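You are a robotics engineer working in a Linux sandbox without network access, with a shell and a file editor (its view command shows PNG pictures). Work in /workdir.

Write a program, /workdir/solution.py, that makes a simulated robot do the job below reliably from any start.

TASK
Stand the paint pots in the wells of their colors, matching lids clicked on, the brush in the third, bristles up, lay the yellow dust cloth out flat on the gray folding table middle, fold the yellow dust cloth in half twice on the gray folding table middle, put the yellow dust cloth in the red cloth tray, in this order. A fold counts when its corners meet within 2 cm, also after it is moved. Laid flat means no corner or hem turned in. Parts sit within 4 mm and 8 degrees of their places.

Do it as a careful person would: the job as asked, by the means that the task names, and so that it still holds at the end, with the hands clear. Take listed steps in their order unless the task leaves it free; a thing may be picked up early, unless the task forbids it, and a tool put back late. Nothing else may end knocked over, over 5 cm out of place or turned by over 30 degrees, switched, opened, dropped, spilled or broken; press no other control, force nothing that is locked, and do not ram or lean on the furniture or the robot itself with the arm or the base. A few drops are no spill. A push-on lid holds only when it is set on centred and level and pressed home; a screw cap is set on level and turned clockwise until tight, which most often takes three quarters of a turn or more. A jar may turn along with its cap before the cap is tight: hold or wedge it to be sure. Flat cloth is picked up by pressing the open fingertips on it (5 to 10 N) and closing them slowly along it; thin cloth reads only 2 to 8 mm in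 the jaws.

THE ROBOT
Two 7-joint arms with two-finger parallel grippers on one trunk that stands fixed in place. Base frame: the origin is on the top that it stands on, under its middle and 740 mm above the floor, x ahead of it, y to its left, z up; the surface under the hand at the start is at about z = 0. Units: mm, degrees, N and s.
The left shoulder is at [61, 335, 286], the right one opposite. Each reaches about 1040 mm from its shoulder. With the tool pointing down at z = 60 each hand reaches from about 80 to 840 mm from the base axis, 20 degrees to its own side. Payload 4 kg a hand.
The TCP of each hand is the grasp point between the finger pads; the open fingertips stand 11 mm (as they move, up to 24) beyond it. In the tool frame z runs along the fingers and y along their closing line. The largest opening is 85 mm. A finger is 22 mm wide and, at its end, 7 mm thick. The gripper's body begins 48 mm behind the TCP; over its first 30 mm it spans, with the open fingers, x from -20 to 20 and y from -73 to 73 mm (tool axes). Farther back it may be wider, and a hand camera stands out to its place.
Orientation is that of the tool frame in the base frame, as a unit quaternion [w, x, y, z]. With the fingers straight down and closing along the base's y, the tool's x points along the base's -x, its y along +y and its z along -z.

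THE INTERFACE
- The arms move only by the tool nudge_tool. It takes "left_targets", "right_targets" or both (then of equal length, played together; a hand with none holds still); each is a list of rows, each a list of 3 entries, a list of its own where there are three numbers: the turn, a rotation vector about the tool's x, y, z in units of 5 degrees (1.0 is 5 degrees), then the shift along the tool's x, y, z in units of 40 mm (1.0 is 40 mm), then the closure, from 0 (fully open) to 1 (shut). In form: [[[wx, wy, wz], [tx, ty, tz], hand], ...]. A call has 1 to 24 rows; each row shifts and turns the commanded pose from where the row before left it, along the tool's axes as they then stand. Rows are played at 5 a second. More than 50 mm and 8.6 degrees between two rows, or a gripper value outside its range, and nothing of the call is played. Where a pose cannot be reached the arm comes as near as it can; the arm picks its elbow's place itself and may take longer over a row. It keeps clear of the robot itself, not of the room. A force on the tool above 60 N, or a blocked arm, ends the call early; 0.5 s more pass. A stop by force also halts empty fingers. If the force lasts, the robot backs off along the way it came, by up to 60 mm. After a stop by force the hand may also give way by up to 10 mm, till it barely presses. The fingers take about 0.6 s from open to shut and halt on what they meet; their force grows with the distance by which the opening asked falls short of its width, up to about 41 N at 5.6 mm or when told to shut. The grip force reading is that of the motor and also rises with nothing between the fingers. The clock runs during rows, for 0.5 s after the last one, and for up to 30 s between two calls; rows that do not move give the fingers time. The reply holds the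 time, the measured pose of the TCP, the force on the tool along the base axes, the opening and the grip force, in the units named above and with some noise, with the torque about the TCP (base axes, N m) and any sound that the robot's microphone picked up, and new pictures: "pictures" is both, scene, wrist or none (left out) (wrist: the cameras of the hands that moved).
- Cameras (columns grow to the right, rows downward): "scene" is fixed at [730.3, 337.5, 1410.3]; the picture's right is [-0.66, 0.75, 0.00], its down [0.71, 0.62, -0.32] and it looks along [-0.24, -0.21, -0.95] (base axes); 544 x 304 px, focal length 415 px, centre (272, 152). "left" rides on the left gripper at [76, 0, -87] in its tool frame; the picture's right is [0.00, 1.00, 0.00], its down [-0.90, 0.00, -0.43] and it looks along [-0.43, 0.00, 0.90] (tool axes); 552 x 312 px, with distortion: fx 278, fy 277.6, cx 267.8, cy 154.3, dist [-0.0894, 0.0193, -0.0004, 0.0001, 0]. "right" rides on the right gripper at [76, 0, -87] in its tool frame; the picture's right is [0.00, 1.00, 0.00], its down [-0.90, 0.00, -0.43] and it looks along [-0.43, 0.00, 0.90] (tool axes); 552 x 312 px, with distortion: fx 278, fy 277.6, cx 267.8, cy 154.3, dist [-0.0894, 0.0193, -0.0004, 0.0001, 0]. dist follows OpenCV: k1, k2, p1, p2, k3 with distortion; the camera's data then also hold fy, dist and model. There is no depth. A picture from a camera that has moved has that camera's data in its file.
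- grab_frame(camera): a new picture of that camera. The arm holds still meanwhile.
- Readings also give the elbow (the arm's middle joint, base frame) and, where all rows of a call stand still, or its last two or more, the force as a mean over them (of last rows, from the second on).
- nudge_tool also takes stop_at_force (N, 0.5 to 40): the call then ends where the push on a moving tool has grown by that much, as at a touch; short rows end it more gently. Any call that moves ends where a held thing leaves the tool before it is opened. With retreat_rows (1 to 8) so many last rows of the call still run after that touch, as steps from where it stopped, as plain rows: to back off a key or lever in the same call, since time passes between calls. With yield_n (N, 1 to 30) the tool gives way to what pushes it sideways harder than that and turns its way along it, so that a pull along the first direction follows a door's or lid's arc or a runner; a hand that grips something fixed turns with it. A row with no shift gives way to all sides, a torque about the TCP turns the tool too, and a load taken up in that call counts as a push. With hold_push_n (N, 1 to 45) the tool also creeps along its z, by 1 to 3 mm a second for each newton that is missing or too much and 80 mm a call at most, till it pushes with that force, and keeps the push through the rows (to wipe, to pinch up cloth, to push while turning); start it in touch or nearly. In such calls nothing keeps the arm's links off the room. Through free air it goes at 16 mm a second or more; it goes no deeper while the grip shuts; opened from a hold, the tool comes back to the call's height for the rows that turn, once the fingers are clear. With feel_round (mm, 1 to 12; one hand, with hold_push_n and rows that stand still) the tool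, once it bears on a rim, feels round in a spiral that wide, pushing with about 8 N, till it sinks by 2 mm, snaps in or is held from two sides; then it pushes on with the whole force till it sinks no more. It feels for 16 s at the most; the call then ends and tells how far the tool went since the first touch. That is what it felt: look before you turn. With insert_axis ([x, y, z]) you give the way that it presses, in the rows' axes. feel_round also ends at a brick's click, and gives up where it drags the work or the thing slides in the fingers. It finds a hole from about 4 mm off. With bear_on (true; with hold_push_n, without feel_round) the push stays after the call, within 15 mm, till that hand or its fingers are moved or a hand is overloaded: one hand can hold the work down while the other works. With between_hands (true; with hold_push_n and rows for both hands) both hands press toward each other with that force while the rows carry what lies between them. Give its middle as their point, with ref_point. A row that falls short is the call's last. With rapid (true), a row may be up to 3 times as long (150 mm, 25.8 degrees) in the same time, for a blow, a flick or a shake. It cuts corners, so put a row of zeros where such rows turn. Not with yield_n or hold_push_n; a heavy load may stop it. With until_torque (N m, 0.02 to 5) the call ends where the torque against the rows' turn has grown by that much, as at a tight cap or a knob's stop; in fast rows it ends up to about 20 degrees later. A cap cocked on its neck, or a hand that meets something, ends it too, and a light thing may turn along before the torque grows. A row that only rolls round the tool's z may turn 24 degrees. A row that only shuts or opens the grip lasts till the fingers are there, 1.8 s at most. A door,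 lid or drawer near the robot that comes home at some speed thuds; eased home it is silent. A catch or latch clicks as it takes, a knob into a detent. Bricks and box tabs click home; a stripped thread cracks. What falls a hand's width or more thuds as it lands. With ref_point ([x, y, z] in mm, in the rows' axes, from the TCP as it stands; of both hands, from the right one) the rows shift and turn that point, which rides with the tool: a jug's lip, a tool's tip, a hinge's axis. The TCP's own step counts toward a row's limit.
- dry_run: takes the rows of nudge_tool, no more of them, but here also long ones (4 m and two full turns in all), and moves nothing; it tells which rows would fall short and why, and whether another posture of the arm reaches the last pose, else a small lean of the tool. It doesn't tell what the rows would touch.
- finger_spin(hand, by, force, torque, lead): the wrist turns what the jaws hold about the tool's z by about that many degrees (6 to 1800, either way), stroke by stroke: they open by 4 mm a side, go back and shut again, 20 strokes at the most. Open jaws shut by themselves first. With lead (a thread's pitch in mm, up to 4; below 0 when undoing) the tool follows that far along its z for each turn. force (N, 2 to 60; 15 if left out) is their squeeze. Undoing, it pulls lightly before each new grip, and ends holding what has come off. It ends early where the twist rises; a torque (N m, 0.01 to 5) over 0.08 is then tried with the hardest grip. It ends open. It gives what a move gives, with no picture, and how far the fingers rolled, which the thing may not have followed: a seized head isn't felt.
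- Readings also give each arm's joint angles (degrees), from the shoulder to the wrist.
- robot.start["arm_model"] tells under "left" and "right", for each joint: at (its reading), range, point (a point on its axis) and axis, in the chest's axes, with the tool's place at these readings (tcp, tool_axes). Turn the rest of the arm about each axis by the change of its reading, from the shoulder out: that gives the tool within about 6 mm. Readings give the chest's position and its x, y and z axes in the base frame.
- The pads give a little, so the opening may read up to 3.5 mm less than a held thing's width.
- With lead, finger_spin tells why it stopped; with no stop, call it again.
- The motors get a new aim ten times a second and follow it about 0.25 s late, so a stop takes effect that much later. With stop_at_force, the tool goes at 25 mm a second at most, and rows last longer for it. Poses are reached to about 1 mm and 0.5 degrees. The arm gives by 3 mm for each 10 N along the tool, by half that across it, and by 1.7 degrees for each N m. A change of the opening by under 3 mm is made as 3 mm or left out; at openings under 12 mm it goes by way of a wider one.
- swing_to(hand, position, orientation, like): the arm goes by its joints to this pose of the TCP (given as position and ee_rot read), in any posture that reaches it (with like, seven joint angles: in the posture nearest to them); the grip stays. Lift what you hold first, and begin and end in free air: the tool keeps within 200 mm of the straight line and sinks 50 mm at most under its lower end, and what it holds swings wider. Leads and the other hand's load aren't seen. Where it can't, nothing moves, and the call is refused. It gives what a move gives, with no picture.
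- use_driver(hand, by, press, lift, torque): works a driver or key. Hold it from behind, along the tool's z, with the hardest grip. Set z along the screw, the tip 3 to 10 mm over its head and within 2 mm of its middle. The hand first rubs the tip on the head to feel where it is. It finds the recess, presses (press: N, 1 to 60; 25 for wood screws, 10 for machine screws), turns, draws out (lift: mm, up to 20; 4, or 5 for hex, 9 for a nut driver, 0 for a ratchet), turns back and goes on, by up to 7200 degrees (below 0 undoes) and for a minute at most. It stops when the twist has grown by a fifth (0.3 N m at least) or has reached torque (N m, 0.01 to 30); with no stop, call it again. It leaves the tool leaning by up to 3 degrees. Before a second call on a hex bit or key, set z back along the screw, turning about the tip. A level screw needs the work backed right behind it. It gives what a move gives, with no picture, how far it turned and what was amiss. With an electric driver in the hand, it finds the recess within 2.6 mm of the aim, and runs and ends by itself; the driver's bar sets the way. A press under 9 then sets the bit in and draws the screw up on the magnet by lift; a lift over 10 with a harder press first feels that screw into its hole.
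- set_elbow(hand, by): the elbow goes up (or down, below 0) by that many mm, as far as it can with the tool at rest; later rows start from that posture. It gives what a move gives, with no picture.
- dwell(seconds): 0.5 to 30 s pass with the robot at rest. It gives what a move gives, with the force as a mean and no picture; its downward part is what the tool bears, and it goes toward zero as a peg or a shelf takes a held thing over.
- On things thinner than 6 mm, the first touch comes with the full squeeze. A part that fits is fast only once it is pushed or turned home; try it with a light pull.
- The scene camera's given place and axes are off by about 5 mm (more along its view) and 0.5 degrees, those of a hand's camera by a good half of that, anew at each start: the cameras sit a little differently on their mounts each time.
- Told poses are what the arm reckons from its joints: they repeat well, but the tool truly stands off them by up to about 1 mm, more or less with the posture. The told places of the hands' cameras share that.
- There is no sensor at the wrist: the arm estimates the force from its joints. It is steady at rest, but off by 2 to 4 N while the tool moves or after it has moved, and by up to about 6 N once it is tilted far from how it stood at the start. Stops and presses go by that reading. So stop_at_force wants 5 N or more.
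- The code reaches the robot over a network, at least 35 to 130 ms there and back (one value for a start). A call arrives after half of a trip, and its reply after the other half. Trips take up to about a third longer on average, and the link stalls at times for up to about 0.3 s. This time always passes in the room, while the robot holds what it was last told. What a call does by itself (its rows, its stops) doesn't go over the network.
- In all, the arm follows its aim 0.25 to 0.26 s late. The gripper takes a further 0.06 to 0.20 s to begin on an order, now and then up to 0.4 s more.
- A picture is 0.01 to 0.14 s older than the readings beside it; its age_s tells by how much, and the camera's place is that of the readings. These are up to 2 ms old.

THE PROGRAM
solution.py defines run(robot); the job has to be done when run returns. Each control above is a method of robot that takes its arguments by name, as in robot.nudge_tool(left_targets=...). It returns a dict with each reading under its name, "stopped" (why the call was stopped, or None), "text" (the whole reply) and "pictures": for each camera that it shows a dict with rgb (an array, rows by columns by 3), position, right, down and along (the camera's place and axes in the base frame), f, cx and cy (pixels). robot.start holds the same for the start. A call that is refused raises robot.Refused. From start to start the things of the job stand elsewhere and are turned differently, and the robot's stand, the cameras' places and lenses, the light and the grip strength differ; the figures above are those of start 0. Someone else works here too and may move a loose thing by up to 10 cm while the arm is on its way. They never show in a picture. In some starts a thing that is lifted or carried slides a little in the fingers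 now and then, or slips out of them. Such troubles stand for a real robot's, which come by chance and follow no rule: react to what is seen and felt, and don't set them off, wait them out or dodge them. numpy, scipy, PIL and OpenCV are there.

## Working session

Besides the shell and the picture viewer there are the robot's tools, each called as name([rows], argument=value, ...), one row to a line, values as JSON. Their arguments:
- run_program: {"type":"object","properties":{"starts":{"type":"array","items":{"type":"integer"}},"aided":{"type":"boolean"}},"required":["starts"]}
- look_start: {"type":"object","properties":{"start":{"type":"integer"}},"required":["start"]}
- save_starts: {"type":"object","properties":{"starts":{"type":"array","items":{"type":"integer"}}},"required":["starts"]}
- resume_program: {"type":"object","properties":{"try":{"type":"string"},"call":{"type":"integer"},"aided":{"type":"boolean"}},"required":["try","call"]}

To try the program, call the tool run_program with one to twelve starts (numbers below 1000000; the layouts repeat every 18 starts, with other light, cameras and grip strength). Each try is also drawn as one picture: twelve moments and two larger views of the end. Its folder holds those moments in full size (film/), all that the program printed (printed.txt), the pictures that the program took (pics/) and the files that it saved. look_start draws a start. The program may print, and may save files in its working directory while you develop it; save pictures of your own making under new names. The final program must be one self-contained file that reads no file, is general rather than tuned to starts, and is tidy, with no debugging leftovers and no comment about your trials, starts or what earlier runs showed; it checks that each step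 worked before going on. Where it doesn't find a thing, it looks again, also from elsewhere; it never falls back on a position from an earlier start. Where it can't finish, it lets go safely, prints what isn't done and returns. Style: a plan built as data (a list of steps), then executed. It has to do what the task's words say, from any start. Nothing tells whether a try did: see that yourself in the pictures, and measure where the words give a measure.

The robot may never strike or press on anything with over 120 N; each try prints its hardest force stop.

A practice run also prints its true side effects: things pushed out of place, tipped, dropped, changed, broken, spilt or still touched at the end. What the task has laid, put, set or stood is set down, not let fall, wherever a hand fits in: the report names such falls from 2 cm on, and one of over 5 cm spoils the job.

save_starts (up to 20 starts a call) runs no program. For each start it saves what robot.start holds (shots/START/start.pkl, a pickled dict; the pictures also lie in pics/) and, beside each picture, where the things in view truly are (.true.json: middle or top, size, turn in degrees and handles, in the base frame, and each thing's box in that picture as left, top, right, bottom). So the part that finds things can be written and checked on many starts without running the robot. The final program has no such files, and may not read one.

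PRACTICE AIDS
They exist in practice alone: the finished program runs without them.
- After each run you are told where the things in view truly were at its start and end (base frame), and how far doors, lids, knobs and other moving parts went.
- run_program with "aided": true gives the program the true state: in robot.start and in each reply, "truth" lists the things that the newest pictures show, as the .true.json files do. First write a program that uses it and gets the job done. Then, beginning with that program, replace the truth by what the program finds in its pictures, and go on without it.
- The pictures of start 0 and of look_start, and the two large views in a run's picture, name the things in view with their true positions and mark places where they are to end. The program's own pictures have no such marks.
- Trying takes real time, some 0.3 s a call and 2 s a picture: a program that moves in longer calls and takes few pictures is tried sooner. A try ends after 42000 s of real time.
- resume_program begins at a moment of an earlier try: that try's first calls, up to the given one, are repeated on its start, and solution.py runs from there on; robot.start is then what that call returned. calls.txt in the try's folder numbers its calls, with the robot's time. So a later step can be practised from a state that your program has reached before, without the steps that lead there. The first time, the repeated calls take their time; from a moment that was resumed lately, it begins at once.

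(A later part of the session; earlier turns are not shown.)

```bash
cd /workdir && cat src/f_sheet.py; cat src/x13.py src/dev.py src/dev2.py
```

```text
# ---------------------------------------------------------------- seeing the cloth

CLOTH = np.array([333.0, 272.0])


def fit_line(points):
    """A point on the line through these points, its direction, and how far they stray from it."""
    dx, dy, x, y = cv2.fitLine(np.float32(points), cv2.DIST_HUBER, 0.7, 0.01, 0.01)[:, 0].astype(float)
    along = np.array([dx, dy]) * np.sign(np.array([dx, dy]) @ (points[-1] - points[0]))
    return np.array([x, y]), along, float(np.std((points - (x, y)) @ across(along)))


def crossing(first, second):
    normal = across(second[1])
    return first[0] + first[1] * ((second[0] - first[0]) @ normal) / (first[1] @ normal + 1e-9)


def side_lengths(corners):
    return np.linalg.norm(np.roll(corners, -1, 0) - corners, axis=1)


def is_yellow(colours):
    red, blue = colours[..., 1], colours[..., 2]
    return (blue < -0.52) & (red < 0.6) & (red < -0.45 * blue)


def wings(view, hand):
    """How far a cloth that is pinched across its middle reaches to either side of the jaws: mostly, and at the most."""
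    tip, line = tip_of(hand.pose)[:2], unit(axes_of(hand.pose)[:2, 1])
    out, aside, reaches = np.arange(40.0, 190), np.arange(-44.0, 45, 2), []
    for way in (line, -line):
        places = tip + out[:, None] * way + aside[:, None, None] * across(line)
        colours, seen = view.at(np.dstack([places, np.full(places.shape[:2], 3.0)]))
        cloth = opened(is_yellow(colours) & seen, 1)
        ends = [out[row].max() for row in cloth if row.sum() > 50]
        reaches.append(np.percentile(ends, (50, 92)) if len(ends) > 4 else (math.nan, math.nan))
    return np.array(reaches)


@dataclasses.dataclass(eq=False)
class Corner:
    """A point of the outline that may be one of the cloth's corners."""
    xy: np.ndarray
    sides: tuple                # the headings in which the outline leaves it, anticlockwise and clockwise
    index: int
    trust: float


class Sheet:
    """The cloth as one picture shows it from above: its outline runs anticlockwise, a point to each mm."""

    def __init__(self, view, near, reach=330, z=2.0):
        self.grid, colours, seen = view.plan(z, near, reach, 1.0)
        self.shade = colours[..., 0]
        red, blue = colours[..., 1], colours[..., 2]
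        yellow = is_yellow(colours) & seen
        sheen = (blue < -0.27) & (red < -0.5 * blue) & (red > 0) & (self.shade > 0) & seen
        sheen &= closed(yellow, 12) | closed(yellow | opened(sheen & ~yellow, 4), 5)
        found = blobs(opened(closed(yellow | sheen, 2), 2), 2500)
        if not found:
            raise Trouble("the cloth is not in sight")
        self.mask = ndimage.binary_fill_holes(found[0])
        border = max(cv2.findContours(self.mask.astype(np.uint8), cv2.RETR_EXTERNAL, cv2.CHAIN_APPROX_NONE)[0], key=len)[:, 0]
        self.whole = ndimage.minimum_filter(seen, 9, mode="constant")[border[:, 1], border[:, 0]].mean() > 0.985
        points = ndimage.gaussian_filter1d(self.grid[border[:, 1], border[:, 0]], 1.5, axis=0, mode="wrap")
        points = points[::int(np.sign(cv2.contourArea(np.float32(points), True)))]
        run = np.r_[0, np.cumsum(np.linalg.norm(np.diff(points, axis=0), axis=1))]
        self.outline = np.array([np.interp(np.arange(run[-1]), run, column) for column in points.T]).T
        self.area, self.centre = float(self.mask.sum()), self.grid[self.mask].mean(0)

    def stretch(self, first, last):
        return self.outline.take(np.arange(first, last), 0, mode="wrap")

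    def quad(self):
        """The four-sided figure that fits the outline; its first side is a long one."""
        box = rectangle(*box_round(self.outline))[::-1]
        box = np.roll(box, int(apart(box[0], box[1]) < apart(box[1], box[2])), 0)
        lines = []
        for a, b in zip(box, np.roll(box, -1, 0)):
            along, depth = ((self.outline - a) @ np.c_[unit(b - a), across(unit(b - a))]).T
            mine = (depth < 45) & (along > 14) & (along < apart(a, b) - 14)
            lines.append(fit_line(self.outline[mine][np.argsort(along[mine])]) if mine.sum() > 20 else (a, unit(b - a)))
        return np.array([crossing(lines[i - 1], lines[i]) for i in range(4)])

    def strays(self):
        """How far the outline strays from its four-sided figure, in mm: along the sides, and at each corner."""
        quad = self.quad()
        sides = np.array([block(a, b, 0, 0) for a, b in zip(quad, np.roll(quad, 1, 0))])
        reach, off = np.linalg.norm(self.outline[:, None] - quad, axis=2), plan_gap(self.outline, sides).min(1)
        return off[reach.min(1) > 30].max(), np.maximum(reach.min(0) - 2, (off[:, None] * (reach <= 30)).max(0))

    def flaws(self, size):
        """How far the outline is from a rectangle of this size, in mm: in length, in width, along its sides, at its corners."""
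        along, corners = self.strays()
        return np.r_[abs(side_lengths(self.quad()).reshape(2, 2) - size).max(0), along, corners.max()]

    def fits(self, size, *limits):
        return bool(np.all(self.flaws(size) < limits))

    @property
    def folded(self):
        """Whether it is small and square like a cloth that is folded."""
        return self.area < 0.6 * np.prod(CLOTH) and self.area > 0.88 * np.prod(box_round(self.outline)[2:])

    def roughness(self, region):
        """The steepest changes of shade within a region, in per cent for each mm."""
        slopes = np.hypot(*np.gradient(cv2.GaussianBlur(self.shade, (0, 0), 1.8)))
        return 100 * float(np.percentile(slopes[region], 97)) if region.any() else math.inf

    def inside(self, margin):
        return cv2.distanceTransform(self.mask.astype(np.uint8), cv2.DIST_L2, 3) > margin

    def corners(self):
        """The outline's points that look most like a corner lying flat: sharp, square, straight-sided and smooth."""
        before, after = (np.roll(self.outline, step, 0) - self.outline for step in (14, -14))
        angles = np.degrees(np.arctan2(after[:, 0] * before[:, 1] - after[:, 1] * before[:, 0], (after * before).sum(1))) % 360
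        inside, corners = self.inside(4), []
        for i in np.flatnonzero((angles == ndimage.minimum_filter1d(angles, 41, mode="wrap")) & (angles < 135)):
            first, second = fit_line(self.stretch(i - 30, i - 4)), fit_line(self.stretch(i + 5, i + 31))
            angle = 180 - wrap(bearing(second[1]) - bearing(first[1]))
            blunt = min(apart(crossing(first, second), self.outline[i]), 8.0)
            inward = bearing(second[1] - first[1])
            rough = self.roughness(inside & (np.linalg.norm(self.grid - self.outline[i], axis=2) < 42))
            doubt = ((angle - 90) / 22) ** 2 + (max(0.0, blunt - 2) / 2.5) ** 2 + ((first[2] + second[2]) / 1.2) ** 2 \
                + min(3.0, (rough / 2.5) ** 2)
            corners.append(Corner(self.outline[i] - heading(inward) * min(blunt, 2.5),
                                  (bearing(second[1]), bearing(-first[1])), i, math.exp(-doubt / 2)))
        return sorted(corners, key=lambda corner: -corner.trust)

    def hem_end(self, index, trust, last):
        """A plain point of the outline, to stand in for the first or the last corner of a hem."""
        along = bearing(fit_line(self.stretch(index - 15, index + 16))[1]) + 90 * last
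        return Corner(self.outline[index % len(self.outline)], (along, along + 90), index, trust)

    def hems(self):
        """Stretches of the outline that may each be one hem: how likely that is, its two ends, and its true length."""
        corners, round_it, hems = self.corners()[:6], len(self.outline), []
        pairs = list(itertools.permutations(corners, 2))
        for corner, (length, trust) in itertools.product(corners[:3], ((220, 0.04), (190, 0.02), (160, 0.008))):
            pairs += [(corner, self.hem_end(corner.index + length, trust, True)),
                      (self.hem_end(corner.index - length, trust, False), corner)]
        before, after = (np.roll(self.outline, step, 0) for step in (40, -40))
        chords = (after - before) / np.linalg.norm(after - before, axis=1, keepdims=True)
        dents = ((self.outline - before) * chords[:, ::-1] * [-1, 1]).sum(1)
        for a, b in pairs:
            gap, length = apart(a.xy, b.xy), (b.index - a.index) % round_it
            if gap < 110 or length > 420:
                continue
            side = CLOTH[int(length < 305)]
            dent = max(0.0, dents.take(np.arange(a.index + 25, a.index + length - 25), mode="wrap").max() - 3)
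            between = max([0.0] + [corner.trust for corner in corners if 20 < (corner.index - a.index) % round_it < length - 20])
            worth = math.sqrt(max(a.trust, 0.005) * max(b.trust, 0.005)) * min(1.0, length / 200) ** 2 \
                + 0.3 * math.exp(-((gap - side) / 16) ** 2) * (length < gap * 1.04 and a in corners and b in corners)
            worth *= (1.0 if side == CLOTH[1] else 0.6 * math.exp(-(max(0, length - 345) / 30) ** 2)) \
                / (1 + (dent / 9) ** 2) / (1 + (between / 0.25) ** 2)
            hems.append((worth, a, b, side if min(a.trust, b.trust) > 0.1 and length > 160 else min(side, length)))
        return hems
LIST = [83, 85, 86, 87, 89, 90, 91, 92, 93, 94, 95, 96]
CAP = 900
def vary(V):
    pass

# ---------------------------------------------------------------- DEV
import pickle, time, os, sys, traceback
np.set_printoptions(precision=1, suppress=True, linewidth=200)
_play, _swing = Body.play, Body.swing
START = int(os.getcwd().split('start')[-1].split('_')[0]) if 'start' in os.getcwd().split('/')[-1] else -1
def log(*a):
    with open('log.txt', 'a') as f: _print(*a, file=f)
_print = print
def print(*a):
    log('PRINT', *a); _print(*a)
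def _state(self, h, want):
    log('    ', h.side[0], ' '.join(f'{v:.1f}' for v in h.pose), '| err', ' '.join(f'{v:.1f}' for v in (h.pose - want)[:4]), '| F', ' '.join(f'{v:.1f}' for v in h.force), '| T', ' '.join(f'{v:.2f}' for v in np.array(self.reply[h.side + '_ft_torque']) @ axes_of(h.pose)), '| q', *np.degrees(h.joints).round().astype(int))
def _text(self):
    extra = [l for l in self.reply['text'].split('\n') if not l.startswith(('left', 'right', 'chest', 'clock', 'stopped', 'stops so'))]
    if extra: log('     TEXT', extra)
def _who(n=2):
    f, names = sys._getframe(n), []
    while f and len(names) < 3: names.append(f.f_code.co_name); f = f.f_back
    return '<'.join(names)
def _logged(self, path, **o):
    t = time.time(); want = dict(zip(path.hands, path.ends()))
    r = _play(self, path, **o)
    log(f"[{self.reply['clock']:.1f}] {_who()} rows {len(path.rows[path.hands[0]])-1} real {time.time()-t:.0f} {o or ''} {(r or '')[:110]}")
    for h in path.hands: _state(self, h, want[h])
    _text(self)
    return r
def _swung(self, hand, goal):
    t = time.time(); r = _swing(self, hand, goal)
    log(f"[{self.reply['clock']:.1f}] SWING real {time.time()-t:.0f} {r or ''}"); _state(self, hand, goal); _text(self)
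    return r
_arrived = Body.arrived
def _elbowed(self, goals):
    q = {h: h.joints.copy() for h in goals}; t = self.reply['clock']; r = _arrived(self, goals)
    if t != self.reply['clock'] or not r: log(f"[{self.reply['clock']:.1f}] ELBOW", '' if r else 'ASTRAY', *[f'{h.side} {np.degrees(q[h]).round()} -> {np.degrees(h.joints).round()}' for h in goals])
    return r
Body.play, Body.swing, Body.arrived = _logged, _swung, _elbowed
SHOTS = []
class Spy:
    """keeps every picture with the truth beside it"""
    def __init__(self, robot): self.r = robot; self.scene = None; self.tag = ''
    def __getattr__(self, n): return getattr(self.r, n)
    def grab_frame(self, camera):
        r = self.r.grab_frame(camera=camera); T = {t['name']: t for t in r.get('truth', [])}; sc = self.scene
        sh = dict(n=len(SHOTS), tag=self.tag or _who(3), camera=camera, pic=r['pictures'][camera], truth=T, opening={h.side: h.opening for h in sc.body.hands}, poses={h.side: h.pose.copy() for h in sc.body.hands},
                  mount=sc.mount.copy(), gray=sc.gray, pose=sc.hand.pose.copy(), clock=sc.body.reply['clock'])
        SHOTS.append(dict(truth=T, tag=sh['tag'])); self.tag = ''
        with open('shots.pk', 'ab') as f: pickle.dump(sh, f)
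        c = T.get('yellow dust cloth')
        log('SHOT', sh['n'], sh['tag'], *(('CLOTH', np.array(c['own_corners']).astype(int).tolist(), 'open', c['lies_open'], 'top', c['top_z']) if c else ()))
        return r
def spied(robot):
    spy = Spy(robot); init = Scene.__init__
    def __init__(self, body): init(self, body); spy.scene = self
    Scene.__init__ = __init__
    return spy
def last(name):
    return next((s['truth'][name] for s in SHOTS[::-1] if name in s['truth']), None)
class Cap(BaseException): pass
_run, _take = run, Body.take
def _capped(self, reply):
    r = _take(self, reply)
    if reply['clock'] > CAP: raise Cap()
    return r
Body.take = _capped
LAY = {}
def cloth_line(tag):
    c = SHOTS[-1]['truth'].get('yellow dust cloth')
    if not c: return f'{tag} no truth'
    C = np.array(c['own_corners']); d = lambda i, j: int(round(np.linalg.norm(C[i] - C[j])))
    D = {f'{i}{j}': d(i, j) for i, j in ((0, 3), (1, 2), (0, 1), (2, 3), (0, 2), (1, 3))}
    if max(D.values()) < 90:
        ds = f'SPREAD {max(D.values())}'
        if len(LAY.get('order', ())) == 4:
            R = C[LAY['order']]; C = R; ds += f" T{LAY['top']}"
            if 'frame' in LAY: X = ((R[:, :2] - R[1, :2]) @ LAY['frame']).round().astype(int); ds += f' OB,IT,OT-IB {X[[0, 2, 3]].tolist()}'.replace(', ', ',')
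    else: ds = ' '.join(f'{k}:{v}' for k, v in D.items() if (v < 70 or min(D.values()) >= 70) and (c['lies_open'] < .8 or k not in ('02', '13')))
    return f"{tag} n{len(SHOTS) - 1} open {c['lies_open']} top {c['top_z']:.0f} z {str(C[:, 2].astype(int).tolist()).replace(' ', '')} {ds}"
def watch(cls, name, shoot=None, show=None, before=None):
    f = getattr(cls, name)
    def g(self, *a, **k):
        if before: before(self, *a)
        r = f(self, *a, **k)
        cams = shoot(self, *a) if shoot else ()
        for cam in cams:
            self.body.robot.tag = name; self.body.robot.grab_frame(camera=cam)
        log('EV', round(self.body.reply['clock']), name, show(self, r, *a) if show else '', cloth_line('|') if cams or name == 'see' else '')
        return r
    setattr(cls, name, g)
def _sheet(self, s, *a):
    size = CLOTH if s.area > 60000 or a[0] > 400 else HALF if s.area > 34000 else QUARTER; l = s.flaws(size).round().astype(int); q = s.quad(); L = side_lengths(q).round().astype(int).tolist()
    return f"{'' if s.whole else 'PART '}{L} w{s.flaws(size)[2]:.1f} c{s.flaws(size)[3]:.1f}".replace(', ', ',')
def _at(grips):
    c = last('yellow dust cloth'); C = np.array(c['own_corners'])[:, :2] if c else np.zeros((4, 2))
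    return ' '.join(f'{np.argmin(d)}@{d.min():.0f}' for g in grips for d in [np.linalg.norm(C - g.xy, axis=1)])
def _before(self, fl, force, *more):
    h = fl.hold; c = last('yellow dust cloth'); LAY['at'] = _at(h.grips) if isinstance(h, Lay) else ''
    if not isinstance(h, Lay) and c:
        C = np.array(c['own_corners'])[:, :2]; k = fl.part(0)[0]; u = heading(fl.course - (k[5, 3] - k[0, 3])); back = [i for i in range(4) if (C[i] - C.mean(0)) @ u < 0]
        if force < 12: LAY['top'] = back
        else:
            top = LAY['top']; LAY['order'] = [i for t, b in ((1, 0), (0, 0), (0, 1), (1, 1)) for i in range(4) if (i in top) == t and (i in back) == b]
            u = heading(fl.course); toward = unit(tip_of(fl.part(0)[1][-1])[:2] - tip_of(k[-1])[:2]); LAY['frame'] = np.c_[u, toward]
_both = lambda s, fl, *a: [h.side for h in fl.keys]
_open = lambda s, r, fl, *a: str([h.opening for h in fl.keys])
watch(ClothWork, 'see', show=_sheet)
watch(ClothHandler, 'pinch', lambda s, fl, f: _both(s, fl) if isinstance(fl.hold, Lay) else (), before=_before, show=lambda s, r, fl, f: f'{"" if isinstance(fl.hold, Lay) else "F1 " if f < 12 else "F2 "}{r} {"".join(h.side[0] for h in fl.keys)} o{fl.hold.grips[0].opening:.0f} {LAY["at"]} span {fl.hold.span:.0f} cost {fl.cost:.0f} at {fl.shape.mean(0).round().astype(int)} c{fl.course:.0f}')
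watch(ClothWork, 'wings', show=lambda s, r, fl: str(r.round().tolist()).replace('.0', '').replace(' ', '') + cloth_line(' |'))
watch(ClothHandler, 'glide', lambda s, fl: _both(s, fl)[:1], show=_open)
watch(ClothHandler, 'put_back')
watch(ClothHandler, 'change_span', show=lambda s, r, fl, g: f'taut {fl.hold.span + g:.0f} gain {g:.0f}')
watch(ClothWork, 'gapes', show=lambda s, r, h: f'{r} {[(is_yellow(v.colours) * v.clear).mean() for v in [s.scene.shoot(h)]][0]:.3f}' + cloth_line(' |'))
watch(ClothWork, 'smooth_corners')
watch(ClothHandler, 'drag', before=lambda *a: LAY.pop('frame', 0))
_out = Body.play_out
def _outed(self, path):
    r = _out(self, path); who = _who(2)
    if who.startswith('stow') and tip_of(path.ends()[0])[2] < 60:
        for h in path.hands: self.robot.tag = 'in ' + who.split('<')[0]; self.robot.grab_frame(camera=h.side)
        log('EV', who.split('<')[0], [h.opening for h in path.hands], 'LEFT' if r else '', cloth_line('|'))
    elif r: log('EV left the tool', who)
    return r
Body.play_out = _outed
def run(robot):
    vary(LIST.index(START) if START in LIST else 0)
    try: _run(spied(robot))
    except Cap: log('EV CAP'); _print('CAP')
    except Exception: log('CRASH', traceback.format_exc()); _print('CRASH')
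```

```bash
cd /workdir && cat t_lays.py; python3 t_lays.py 027 | head -120; cat t_gap.py | head -50
```

```text
"""t_lays.py RUN..: all two-hand lays with true corners"""
import sys,re,ast,glob,pickle
import numpy as np
rows=[]
if __name__!="__main__": sys.argv=sys.argv[:2]
for run in sys.argv[1:]:
  for d in sorted(glob.glob(f'runs/{run}_start*')):
    L=open(d+'/log.txt').read().split('\n'); C=None; cur=None; sheet=''
    for i,l in enumerate(L):
        m=re.match(r'SHOT (\d+) (.*) CLOTH (\[\[.*\]\]) open ([\d.]+) top ([\d.]+)',l)
        if m: C=np.array(ast.literal_eval(m[3])); n=int(m[1]); op=float(m[4]); top=float(m[5])
        m=re.match(r'EV (\d+) pinch \[([\d. ]+)\] (\w\w) o(\d+) (\d)@(\d+) (\d)@(\d+) span (\d+) cost (\d+) at \[ *(-?\d+) +(-?\d+)\] c(-?\d+)',l)
        if m: cur=dict(run=run,s=d.split('start')[1],t=int(m[1]),held=m[2].split(),hands=m[3],o=int(m[4]),k=(int(m[5]),int(m[7])),dist=(int(m[6]),int(m[8])),span=int(m[9]),cost=int(m[10]),at=(int(m[11]),int(m[12])),course=int(m[13]),before=seen,taut=0,left='')
        if cur and 'put_back' in l and l.startswith('EV'): cur=None
        m=re.search(r'taut (\d+)',l)
        if m and cur: cur['taut']=int(m[1])
        if cur and l.startswith('EV left'): cur['left']='LEFT'
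        if re.match(r'EV \d+ see',l) and C is not None:
            seen=dict(C=C,n=n,op=op,top=top,sheet=' '.join(l.split('|')[0].split()[3:]))
            if cur: cur['after']=seen; rows.append(cur); cur=None
pickle.dump(rows,open('lays.pk','wb'))
def sides(C,k):
    a,b=k; nb=lambda x,y:(2*x-y)%4; d=lambda i,j:np.linalg.norm((C[i]-C[j])[:2])
    nom=lambda i,j:273 if {i,j} in ({0,1},{2,3}) else 335
    return [int(round(d(i,j)-nom(i,j))) for i,j in ((a,b),(a,nb(a,b)),(b,nb(b,a)),(nb(a,b),nb(b,a)))]
if __name__=='__main__':
  good=[r for r in rows if (r['k'][0]-r['k'][1])%2 and max(r['dist'])<43 and min(r['dist'])>22]
  print(len(rows),len(good))
  for r in sorted(good,key=lambda r:(r['span']>280,r['course'],r['k'])):
    a=sides(r['after']['C'],r['k']); ok=min(a)>-9
    print(f"{r['run'][1:]}:{r['s']} n{r['after']['n']} {r['hands']} {r['k'][0]}{r['k'][1]} s{r['span']} t{r['taut']} c{r['course']} b{r['before']['op']:.2f} {'OK' if ok else a} z{r['after']['top']:.0f} {r['left']}".replace(', ',','))
77 56
27:89 n90 lr 10 s243 t263 c-105 b1.00 [1,-3,-27,-20] z21 
27:83 n49 lr 23 s243 t255 c-105 b0.44 OK z11 
27:93 n53 lr 23 s243 t259 c-105 b0.98 [5,-17,-5,-13] z6 
27:85 n77 lr 23 s243 t227 c-90 b0.64 [-58,-32,-1,-8] z16 
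27:93 n60 lr 23 s243 t263 c-90 b1.00 [3,-23,-7,-13] z10 
27:95 n75 lr 32 s235 t255 c-90 b0.49 [-59,-85,-320,-3] z25 
27:83 n80 rl 01 s191 t191 c-60 b0.44 [-23,0,-50,6] z17 
27:95 n80 lr 01 s243 t263 c-60 b0.45 [3,-58,-313,-40] z24 
27:89 n43 rl 23 s243 t255 c-60 b0.34 OK z8 
27:90 n53 lr 23 s243 t263 c-60 b0.99 OK z6 
27:95 n45 rl 23 s185 t205 c-60 b0.26 [-30,-51,-63,-82] z37 
27:86 n49 rl 01 s243 t259 c-45 b0.97 OK z7 
27:90 n84 rl 01 s243 t259 c-45 b0.84 OK z9 
27:89 n95 rl 10 s243 t255 c-45 b1.00 [-1,2,-30,-21] z21 
27:87 n38 rl 23 s243 t227 c-45 b0.29 [-17,-50,-33,-38] z36 
27:87 n43 rl 23 s243 t247 c-45 b0.80 OK z8 
27:90 n38 rl 23 s243 t263 c-45 b0.33 [-80,-19,-208,-199] z37 LEFT
27:90 n43 rl 23 s243 t235 c-45 b0.45 [-83,-18,-123,3] z25 
27:91 n203 rl 23 s243 t251 c-45 b0.32 OK z7 
27:92 n38 rl 23 s243 t259 c-45 b0.36 OK z5 
27:93 n43 rl 23 s243 t255 c-45 b0.81 [4,-19,-4,-14] z9 
27:94 n51 rl 23 s243 t259 c-45 b0.84 OK z8 
27:94 n75 rl 23 s243 t251 c-45 b0.98 [3,-18,1,0] z13 
27:94 n79 rl 23 s243 t259 c-45 b0.98 OK z9 
27:96 n45 rl 23 s243 t231 c-45 b0.28 [-11,-85,0,-44] z23 
27:96 n50 rl 23 s243 t253 c-45 b0.91 [0,-37,1,-21] z12 
27:96 n55 rl 23 s243 t263 c-45 b1.00 [4,-21,2,-17] z8 
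27:96 n60 rl 23 s243 t259 c-45 b1.00 [6,-19,-1,-17] z7 
27:96 n72 rl 23 s243 t259 c-45 b0.98 [3,-16,-5,-1] z12 
27:96 n77 rl 23 s243 t263 c-45 b0.99 [4,-22,-3,-14] z10 
27:96 n82 rl 23 s243 t263 c-45 b1.00 [3,-20,-5,-14] z9 
27:96 n89 rl 23 s243 t259 c-45 b1.00 [5,-15,-3,-14] z7 
27:90 n74 rl 30 s243 t263 c-45 b0.88 [-80,-14,-29,-1] z29 
27:83 n54 rl 23 s243 t263 c-30 b0.98 OK z9 
27:85 n88 rl 01 s243 t255 c30 b0.98 OK z7 
27:86 n83 lr 10 s235 t255 c60 b0.50 OK z7 
27:95 n50 rl 30 s243 t263 c60 b0.69 [-48,-31,-13,-16] z31 
27:95 n55 rl 30 s243 t263 c60 b0.86 [-40,-27,-19,-13] z33 
27:89 n79 lr 32 s191 t211 c75 b0.55 [-22,-27,-3,-20] z22 
27:90 n48 lr 01 s225 t241 c90 b0.83 [1,-8,0,-11] z11 
27:93 n48 lr 01 s243 t247 c90 b1.00 [-14,-32,-14,6] z17 
27:93 n67 lr 01 s243 t263 c90 b1.00 [-16,0,-78,3] z26 
27:94 n84 lr 01 s243 t243 c90 b1.00 OK z6 
27:96 n67 lr 01 s243 t243 c90 b1.00 [-7,-17,-7,6] z12 
27:93 n77 lr 12 s243 t263 c90 b0.84 [-66,-105,-49,-8] z35 
27:83 n85 lr 23 s243 t255 c90 b0.95 [6,-20,0,-19] z9 
27:83 n92 lr 23 s243 t263 c90 b1.00 [2,-19,-1,-17] z8 
27:86 n44 lr 23 s243 t243 c105 b0.48 [-2,-28,-2,-3] z14 
27:95 n60 rl 12 s304 t312 c-75 b0.85 OK z10 
27:92 n63 lr 30 s304 t310 c-60 b0.62 [-6,0,-1,-11] z11 
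27:86 n69 rl 12 s304 t321 c-45 b0.96 OK z7 
27:85 n83 rl 30 s304 t316 c-45 b0.95 [4,-18,0,-13] z21 
27:93 n83 rl 30 s304 t324 c-45 b0.73 OK z12 
27:94 n70 rl 30 s304 t314 c-30 b0.61 [-2,3,-13,1] z12 
27:95 n84 lr 30 s304 t320 c90 b0.48 OK z9 
27:89 n85 lr 21 s304 t323 c135 b0.97 [3,-21,3,-24] z22 
"""t_gap.py RUN..: model gaps at the logged joint angles"""
import sys,re,glob,pickle
import numpy as np, lib
from lib import *
out=[]
for run in sys.argv[1:]:
  for d in sorted(glob.glob(f'runs/{run}_start*')):
    s=int(d.split('start')[-1]); st=pickle.load(open(f'shots/{s%18}/start.pkl','rb')); H={h[0]:Hand(h,st) for h in ('left','right')}
    Q={k:h.joints for k,h in H.items()}; P={k:h.pose for k,h in H.items()}; L=open(d+'/log.txt').read().split('\n'); ev=''; worst={}
    for i,l in enumerate(L):
        if l.startswith('EV') and ' pinch ' in l: ev=l.split()[1]+' '+' '.join(l.split('|')[0].split()[-11:])
        m=re.match(r'\[([\d.]+)\] (\S+)',l)
        if not m: continue
        j=i+1
        while j<len(L) and (k:=re.match(r'     ([lr]) (.*?) \| .*\| q (.*)',L[j])):
            Q[k[1]]=np.radians([float(v) for v in k[3].split()]); P[k[1]]=np.array([float(v) for v in k[2].split()]); j+=1
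        hit='leant' in L[min(j,len(L)-1)]
        if j==i+1: continue
        B={}; sw={}; tg={}
        for k,h in H.items():
            pts=h.model.forward(Q[k][None])[2]; B[k]=arm_balls(h.model,P[k][None],pts)[0]; sw[k]=swivel(pts)[0]
            tg[k]=gap_between(B[k],BALL_RADII,TRUNK_BALLS[:,:3],TRUNK_BALLS[:,3])
        aa=gap_between(B['l'],BALL_RADII,B['r'],BALL_RADII); g=min(aa,*tg.values())
        if hit or g<28:
            line=f"{d[5:]} {m[1]} {m[2].replace('play_out<_outed<','')[:18]} trunk {tg['l']:.0f}/{tg['r']:.0f} arms {aa:.0f} sw {sw['l']:.0f}/{sw['r']:.0f} {'HIT' if hit else ''} | {ev}"
            if (ev not in worst or (g-100*hit)<worst[ev][0]): worst[ev]=(g-100*hit,line)
    for g,line in worst.values(): print(line.replace('_start',':').replace(' span ',' s').replace(' cost ',' $'))
```

```bash
cd /workdir && grep -E "^(SHOT|EV)" runs/027_start96/log.txt | sed -n '/SHOT 55 /,/SHOT 73 /p' | cut -c1-200; cat t_zoom.py; cat t_shots.py
```

```text
SHOT 55 look<see<g CLOTH [[206, 336, 1], [40, 141, 1], [249, -94, 1], [447, 100, 1]] open 1.0 top 8.0
EV 400 see [330,277,333,268] w1.4 c13.9 | n55 open 1.0 top 8 z [1,1,1,1] 03:337 12:314 01:256 23:277
SHOT 56 pinch CLOTH [[226, 324, 1], [55, 133, 1], [231, -77, 9], [429, 118, 9]] open 0.87 top 41.0
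SHOT 57 pinch CLOTH [[226, 324, 1], [55, 133, 1], [231, -77, 9], [429, 118, 9]] open 0.87 top 41.0
EV 417 pinch [2.9 2.4] rl o40 2@35 3@36 span 243 cost 9 at [230 120] c-45 | n57 open 0.87 top 41 z [1,1,9,9] 03:289 12:274 01:256 23:278
EV 428 change_span taut 259 gain 16 
SHOT 58 glide CLOTH [[197, 343, 1], [30, 149, 1], [213, -61, 21], [410, 138, 17]] open 0.89 top 43.0
EV 436 glide [2.9, 2.4] | n58 open 0.89 top 43 z [1,1,21,17] 03:296 12:279 01:256 23:280
SHOT 59 look<see<g CLOTH [[210, 336, 1], [41, 144, 1], [249, -94, 1], [448, 101, 1]] open 1.0 top 7.0
SHOT 60 look<see<g CLOTH [[210, 336, 1], [41, 144, 1], [249, -94, 1], [448, 101, 1]] open 1.0 top 7.0
EV 475 see [332,278,332,268] w2.2 c13.0 | n60 open 1.0 top 7 z [1,1,1,1] 03:334 12:316 01:256 23:279
EV 488 smooth_corners  
SHOT 61 look<see<g CLOTH [[210, 336, 1], [41, 144, 1], [249, -94, 1], [448, 101, 1]] open 1.0 top 7.0
SHOT 62 look<see<g CLOTH [[210, 336, 1], [41, 144, 1], [249, -94, 1], [448, 101, 1]] open 1.0 top 7.0
EV 499 see [332,277,332,268] w2.6 c13.5 | n62 open 1.0 top 7 z [1,1,1,1] 03:334 12:316 01:256 23:279
SHOT 63 pinch CLOTH [[224, 314, 5], [58, 135, 1], [238, -79, 2], [433, 120, 1]] open 0.9 top 38.0
SHOT 64 pinch CLOTH [[224, 314, 5], [58, 135, 1], [238, -79, 2], [433, 120, 1]] open 0.9 top 38.0
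EV 515 pinch [1.9 2.4] lr o40 0@34 1@34 span 243 cost 18 at [250  60] c90 | n64 open 0.9 top 38 z [5,1,2,1] 03:285 12:280 01:244 23:279
EV 520 change_span taut 243 gain -0 
SHOT 65 glide CLOTH [[395, 173, 18], [142, 188, 19], [100, -98, 3], [377, -113, 1]] open 0.86 top 40.0
EV 528 glide [1.9, 2.4] | n65 open 0.86 top 40 z [18,19,3,1] 03:287 12:290 01:253 23:277
SHOT 66 look<see<g CLOTH [[388, 222, 1], [123, 246, 1], [92, -81, 3], [371, -96, 1]] open 0.98 top 12.0
SHOT 67 look<see<g CLOTH [[388, 222, 1], [123, 246, 1], [92, -81, 3], [371, -96, 1]] open 0.98 top 12.0
EV 549 see [327,277,320,269] w6.3 c5.2 | n67 open 0.98 top 12 z [1,1,3,1] 03:318 12:328 01:266 23:279
SHOT 68 pinch CLOTH [[379, 212, 1], [111, 226, 1], [100, -52, 10], [371, -73, 8]] open 0.87 top 39.0
SHOT 69 pinch CLOTH [[379, 212, 1], [111, 226, 1], [100, -52, 10], [371, -73, 8]] open 0.87 top 39.0
EV 567 pinch [2.9 2.9] rl o40 2@34 3@34 span 243 cost 12 at [230 120] c-45 | n69 open 0.87 top 39 z [1,1,10,8] 03:285 12:278 01:268 23:272
EV 577 change_span taut 259 gain 16 
SHOT 70 glide CLOTH [[200, 337, 1], [11, 144, 1], [218, -57, 22], [414, 139, 18]] open 0.88 top 43.0
EV 586 glide [2.9, 2.9] | n70 open 0.88 top 43 z [1,1,22,18] 03:292 12:289 01:270 23:277
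SHOT 71 look<see<g CLOTH [[216, 326, 1], [27, 131, 1], [253, -94, 1], [453, 96, 1]] open 0.99 top 12.0
SHOT 72 look<see<g CLOTH [[216, 326, 1], [27, 131, 1], [253, -94, 1], [453, 96, 1]] open 0.99 top 12.0
EV 604 see [317,272,331,276] w5.0 c4.3 | n72 open 0.99 top 12 z [1,1,1,1] 03:330 12:319 01:272 23:276
SHOT 73 pinch CLOTH [[234, 319, 1], [39, 129, 1], [237, -79, 10], [437, 115, 9]] open 0.87 top 39.0
"""t_zoom.py RUN cols start:n,.. -> the middle of raw shots, enlarged"""
import sys
from lib import *
run,cols=sys.argv[1],int(sys.argv[2]); ims=[]
for a in sys.argv[3:]:
    if '=' in a: run=a.split('=')[1]; continue
    s,ns=a.split(':'); S=load(run,s)
    for n in ns.split(','):
        sh=S[int(n)]; rgb=sh['pic']['rgb'][105:215,178:358,::-1].astype('f4'); rgb=np.clip(255*(rgb/np.percentile(rgb,99))**.8,0,255).astype('u1')
        im=cv2.resize(rgb,None,fx=2.3,fy=2.3,interpolation=cv2.INTER_CUBIC)
        cv2.putText(im,f"{run} {s}:{sh['n']} {sh['camera'][0]} {sh['opening'].get(sh['camera'],'')}",(3,12),0,.45,(0,0,255),1); ims.append(im)
mont(ims,'v/a.png',cols)
"""t_shots.py RUN cols scale start:n,n ... -> raw shots with the true corners"""
import sys
from lib import *
run,cols,k=sys.argv[1],int(sys.argv[2]),float(sys.argv[3]); ims=[]
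for a in sys.argv[4:]:
    s,ns=a.split(':'); S=load(run,s)
    for n in ns.split(','):
        for sh in ([S[int(n)]] if n.isdigit() else [x for x in S if x['tag'].startswith(n.replace('_',' '))]):
            im=cv2.resize(np.ascontiguousarray(sh['pic']['rgb'][...,::-1]),None,fx=k,fy=k,interpolation=cv2.INTER_CUBIC if k>1 else cv2.INTER_AREA); c=sh['truth'].get('yellow dust cloth')
            if c and sh['camera']!='scene':
                v=View(sh['pic'],85,sh['mount'] if sh['camera']=='left' else np.zeros(6),np.ones(3))
                for i,p in enumerate(v.pixels(np.array(c['own_corners']))):
                    if np.isfinite(p).all() and abs(p).max()<2000: dots(im,p,(255,0,0),k,2); cv2.putText(im,str(i),tuple((p*k+4).astype(int).tolist()),0,.4,(255,0,0))
            cv2.putText(im,f"{s}:{sh['n']} {sh['camera'][0]} {sh['tag'][:22]} {sh['opening'].get(sh['camera'],'')}",(3,12),0,.45,(0,0,255),1); ims.append(im)
mont(ims,'v/a.png',cols)
```

```bash
cd /workdir && grep -hE "^EV .*(SPREAD)" runs/02[5-7]_start*/log.txt | grep -E " see | glide " | grep OB | sed -E 's/^EV [0-9]+ //; s/\| n[0-9]+ open [0-9.]+ //' | cut -c1-150 | head -70
```

```text
glide [3.5, 3.5] top 33 z [1,1,8,8] SPREAD 33 T[2, 3] OB,IT,OT-IB [[10,-5],[-2,0],[23,-21]]
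see [185,147,167,145] worst 22 top 29 z [1,1,8,7] SPREAD 35 T[2, 3] OB,IT,OT-IB [[9,-5],[-2,0],[25,-23]]
see [186,146,165,144] worst 23 top 29 z [1,1,8,7] SPREAD 35 T[2, 3] OB,IT,OT-IB [[9,-5],[-2,0],[25,-23]]
see [186,151,166,143] worst 22 top 29 z [1,1,8,5] SPREAD 31 T[2, 3] OB,IT,OT-IB [[10,-5],[-2,0],[20,-21]]
glide [3.7, 5.9] top 44 z [1,3,1,4] SPREAD 27 T[0, 1] OB,IT,OT-IB [[26,-8],[15,-16],[17,-16]]
see [167,123,174,151] w3 c15 top 28 z [1,3,1,4] SPREAD 27 T[0, 1] OB,IT,OT-IB [[26,-8],[15,-16],[16,-16]]
see [166,123,178,166] w2 c18 top 28 z [1,4,2,3] SPREAD 36 T[0, 1] OB,IT,OT-IB [[26,-8],[16,-16],[29,-21]]
see [164,122,179,167] w2 c19 top 28 z [1,4,2,3] SPREAD 36 T[0, 1] OB,IT,OT-IB [[26,-8],[16,-16],[29,-21]]
glide [3.7, 3.2] top 45 z [1,4,1,2] SPREAD 36 T[0, 1] OB,IT,OT-IB [[26,-24],[12,-23],[17,-30]]
see [176,152,166,144] w2 c12 top 24 z [1,3,1,3] SPREAD 36 T[0, 1] OB,IT,OT-IB [[26,-24],[12,-23],[17,-30]]
glide [4.1, 4.1] top 46 z [1,1,1,5] SPREAD 38 T[2, 3] OB,IT,OT-IB [[35,-16],[12,-11],[13,-18]]
see [169,153,174,136] w3 c11 top 42 z [1,1,1,5] SPREAD 38 T[2, 3] OB,IT,OT-IB [[35,-16],[12,-11],[13,-18]]
see [171,155,170,134] w3 c13 top 25 z [1,1,3,5] SPREAD 38 T[2, 3] OB,IT,OT-IB [[35,-16],[15,-11],[16,-18]]
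see [171,155,169,134] w3 c14 top 25 z [1,1,3,5] SPREAD 38 T[2, 3] OB,IT,OT-IB [[35,-16],[15,-11],[16,-18]]
glide [4.9, 3.5] top 45 z [1,2,4,6] SPREAD 21 T[2, 3] OB,IT,OT-IB [[7,-5],[-14,-9],[-2,-6]]
see [171,145,165,152] w2 c8 top 28 z [1,2,5,6] SPREAD 23 T[2, 3] OB,IT,OT-IB [[7,-5],[-15,-10],[-4,-6]]
see [171,142,169,153] w2 c13 top 20 z [1,2,5,7] SPREAD 20 T[2, 3] OB,IT,OT-IB [[8,-5],[-11,-9],[6,-5]]
see [173,141,164,153] w2 c12 top 20 z [1,2,5,7] SPREAD 20 T[2, 3] OB,IT,OT-IB [[8,-5],[-11,-9],[6,-5]]
glide [3.8, 4.5] top 43 z [1,3,2,4] SPREAD 24 T[0, 1] OB,IT,OT-IB [[6,-4],[-11,12],[-4,-5]]
see [169,148,167,135] w2 c9 top 29 z [1,3,4,4] SPREAD 25 T[0, 1] OB,IT,OT-IB [[6,-4],[-12,13],[-3,-7]]
see [171,152,162,134] w2 c14 top 20 z [1,3,4,4] SPREAD 29 T[0, 1] OB,IT,OT-IB [[4,-5],[-9,12],[12,-8]]
see [170,152,162,133] w1 c13 top 20 z [1,3,4,4] SPREAD 29 T[0, 1] OB,IT,OT-IB [[4,-5],[-9,12],[12,-8]]
glide [4.4, 4.8] top 45 z [1,2,4,6] SPREAD 16 T[2, 3] OB,IT,OT-IB [[11,-2],[-5,-1],[-4,-1]]
see [168,143,167,142] w2 c5 top 18 z [1,2,4,6] SPREAD 16 T[2, 3] OB,IT,OT-IB [[11,-2],[-5,-1],[-3,-1]]
see [170,144,166,141] w1 c4 top 23 z [1,2,4,7] SPREAD 17 T[2, 3] OB,IT,OT-IB [[11,-3],[-5,-1],[3,-1]]
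glide [3.6, 4.4] top 46 z [9,1,1,7] SPREAD 31 T[0, 1] OB,IT,OT-IB [[23,-20],[18,-8],[7,-24]]
see [170,141,170,143] w3 c6 top 22 z [8,1,1,8] SPREAD 35 T[0, 1] OB,IT,OT-IB [[26,-23],[21,-9],[9,-27]]
see [174,147,172,153] w6 c19 top 27 z [3,4,1,3] SPREAD 46 T[0, 1] OB,IT,OT-IB [[27,-24],[24,-6],[29,-36]]
see [166,143,177,155] w10 c23 top 27 z [3,4,1,3] SPREAD 46 T[0, 1] OB,IT,OT-IB [[27,-24],[24,-6],[29,-36]]
glide [4.5, 6.4] top 44 z [1,1,2,4] SPREAD 22 T[0, 1] OB,IT,OT-IB [[16,2],[-3,-2],[-5,-4]]
see [169,144,171,128] w3.9 c3.1 top 28 z [1,1,2,4] SPREAD 20 T[0, 1] OB,IT,OT-IB [[16,2],[-2,-1],[-3,-4]]
see [170,144,168,126] w3.7 c3.3 top 28 z [1,1,2,4] SPREAD 20 T[0, 1] OB,IT,OT-IB [[16,2],[-2,-1],[-3,-4]]
glide [5.3, 3.6] top 88 z [1,2,2,3] SPREAD 19 T[0, 1] OB,IT,OT-IB [[7,6],[-8,0],[-8,-4]]
see [168,138,174,142] w1.2 c2.7 top 34 z [1,3,3,4] SPREAD 15 T[0, 1] OB,IT,OT-IB [[8,7],[-5,1],[-2,-2]]
glide [4.4, 4.4] top 42 z [1,2,3,6] SPREAD 16 T[0, 1] OB,IT,OT-IB [[10,-3],[-6,2],[4,1]]
see [169,135,173,144] w4.9 c8.7 top 27 z [2,2,3,6] SPREAD 16 T[0, 1] OB,IT,OT-IB [[10,-3],[-6,2],[2,2]]
glide [4.4, 3.7] top 51 z [1,2,3,4] SPREAD 23 T[0, 1] OB,IT,OT-IB [[9,10],[-11,4],[10,-6]]
see [165,132,176,152] w3.4 c11.5 top 26 z [1,2,3,5] SPREAD 21 T[0, 1] OB,IT,OT-IB [[10,9],[-11,4],[9,-5]]
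see [161,131,176,150] w1.4 c11.1 top 26 z [1,2,3,5] SPREAD 21 T[0, 1] OB,IT,OT-IB [[10,9],[-11,4],[9,-5]]
```

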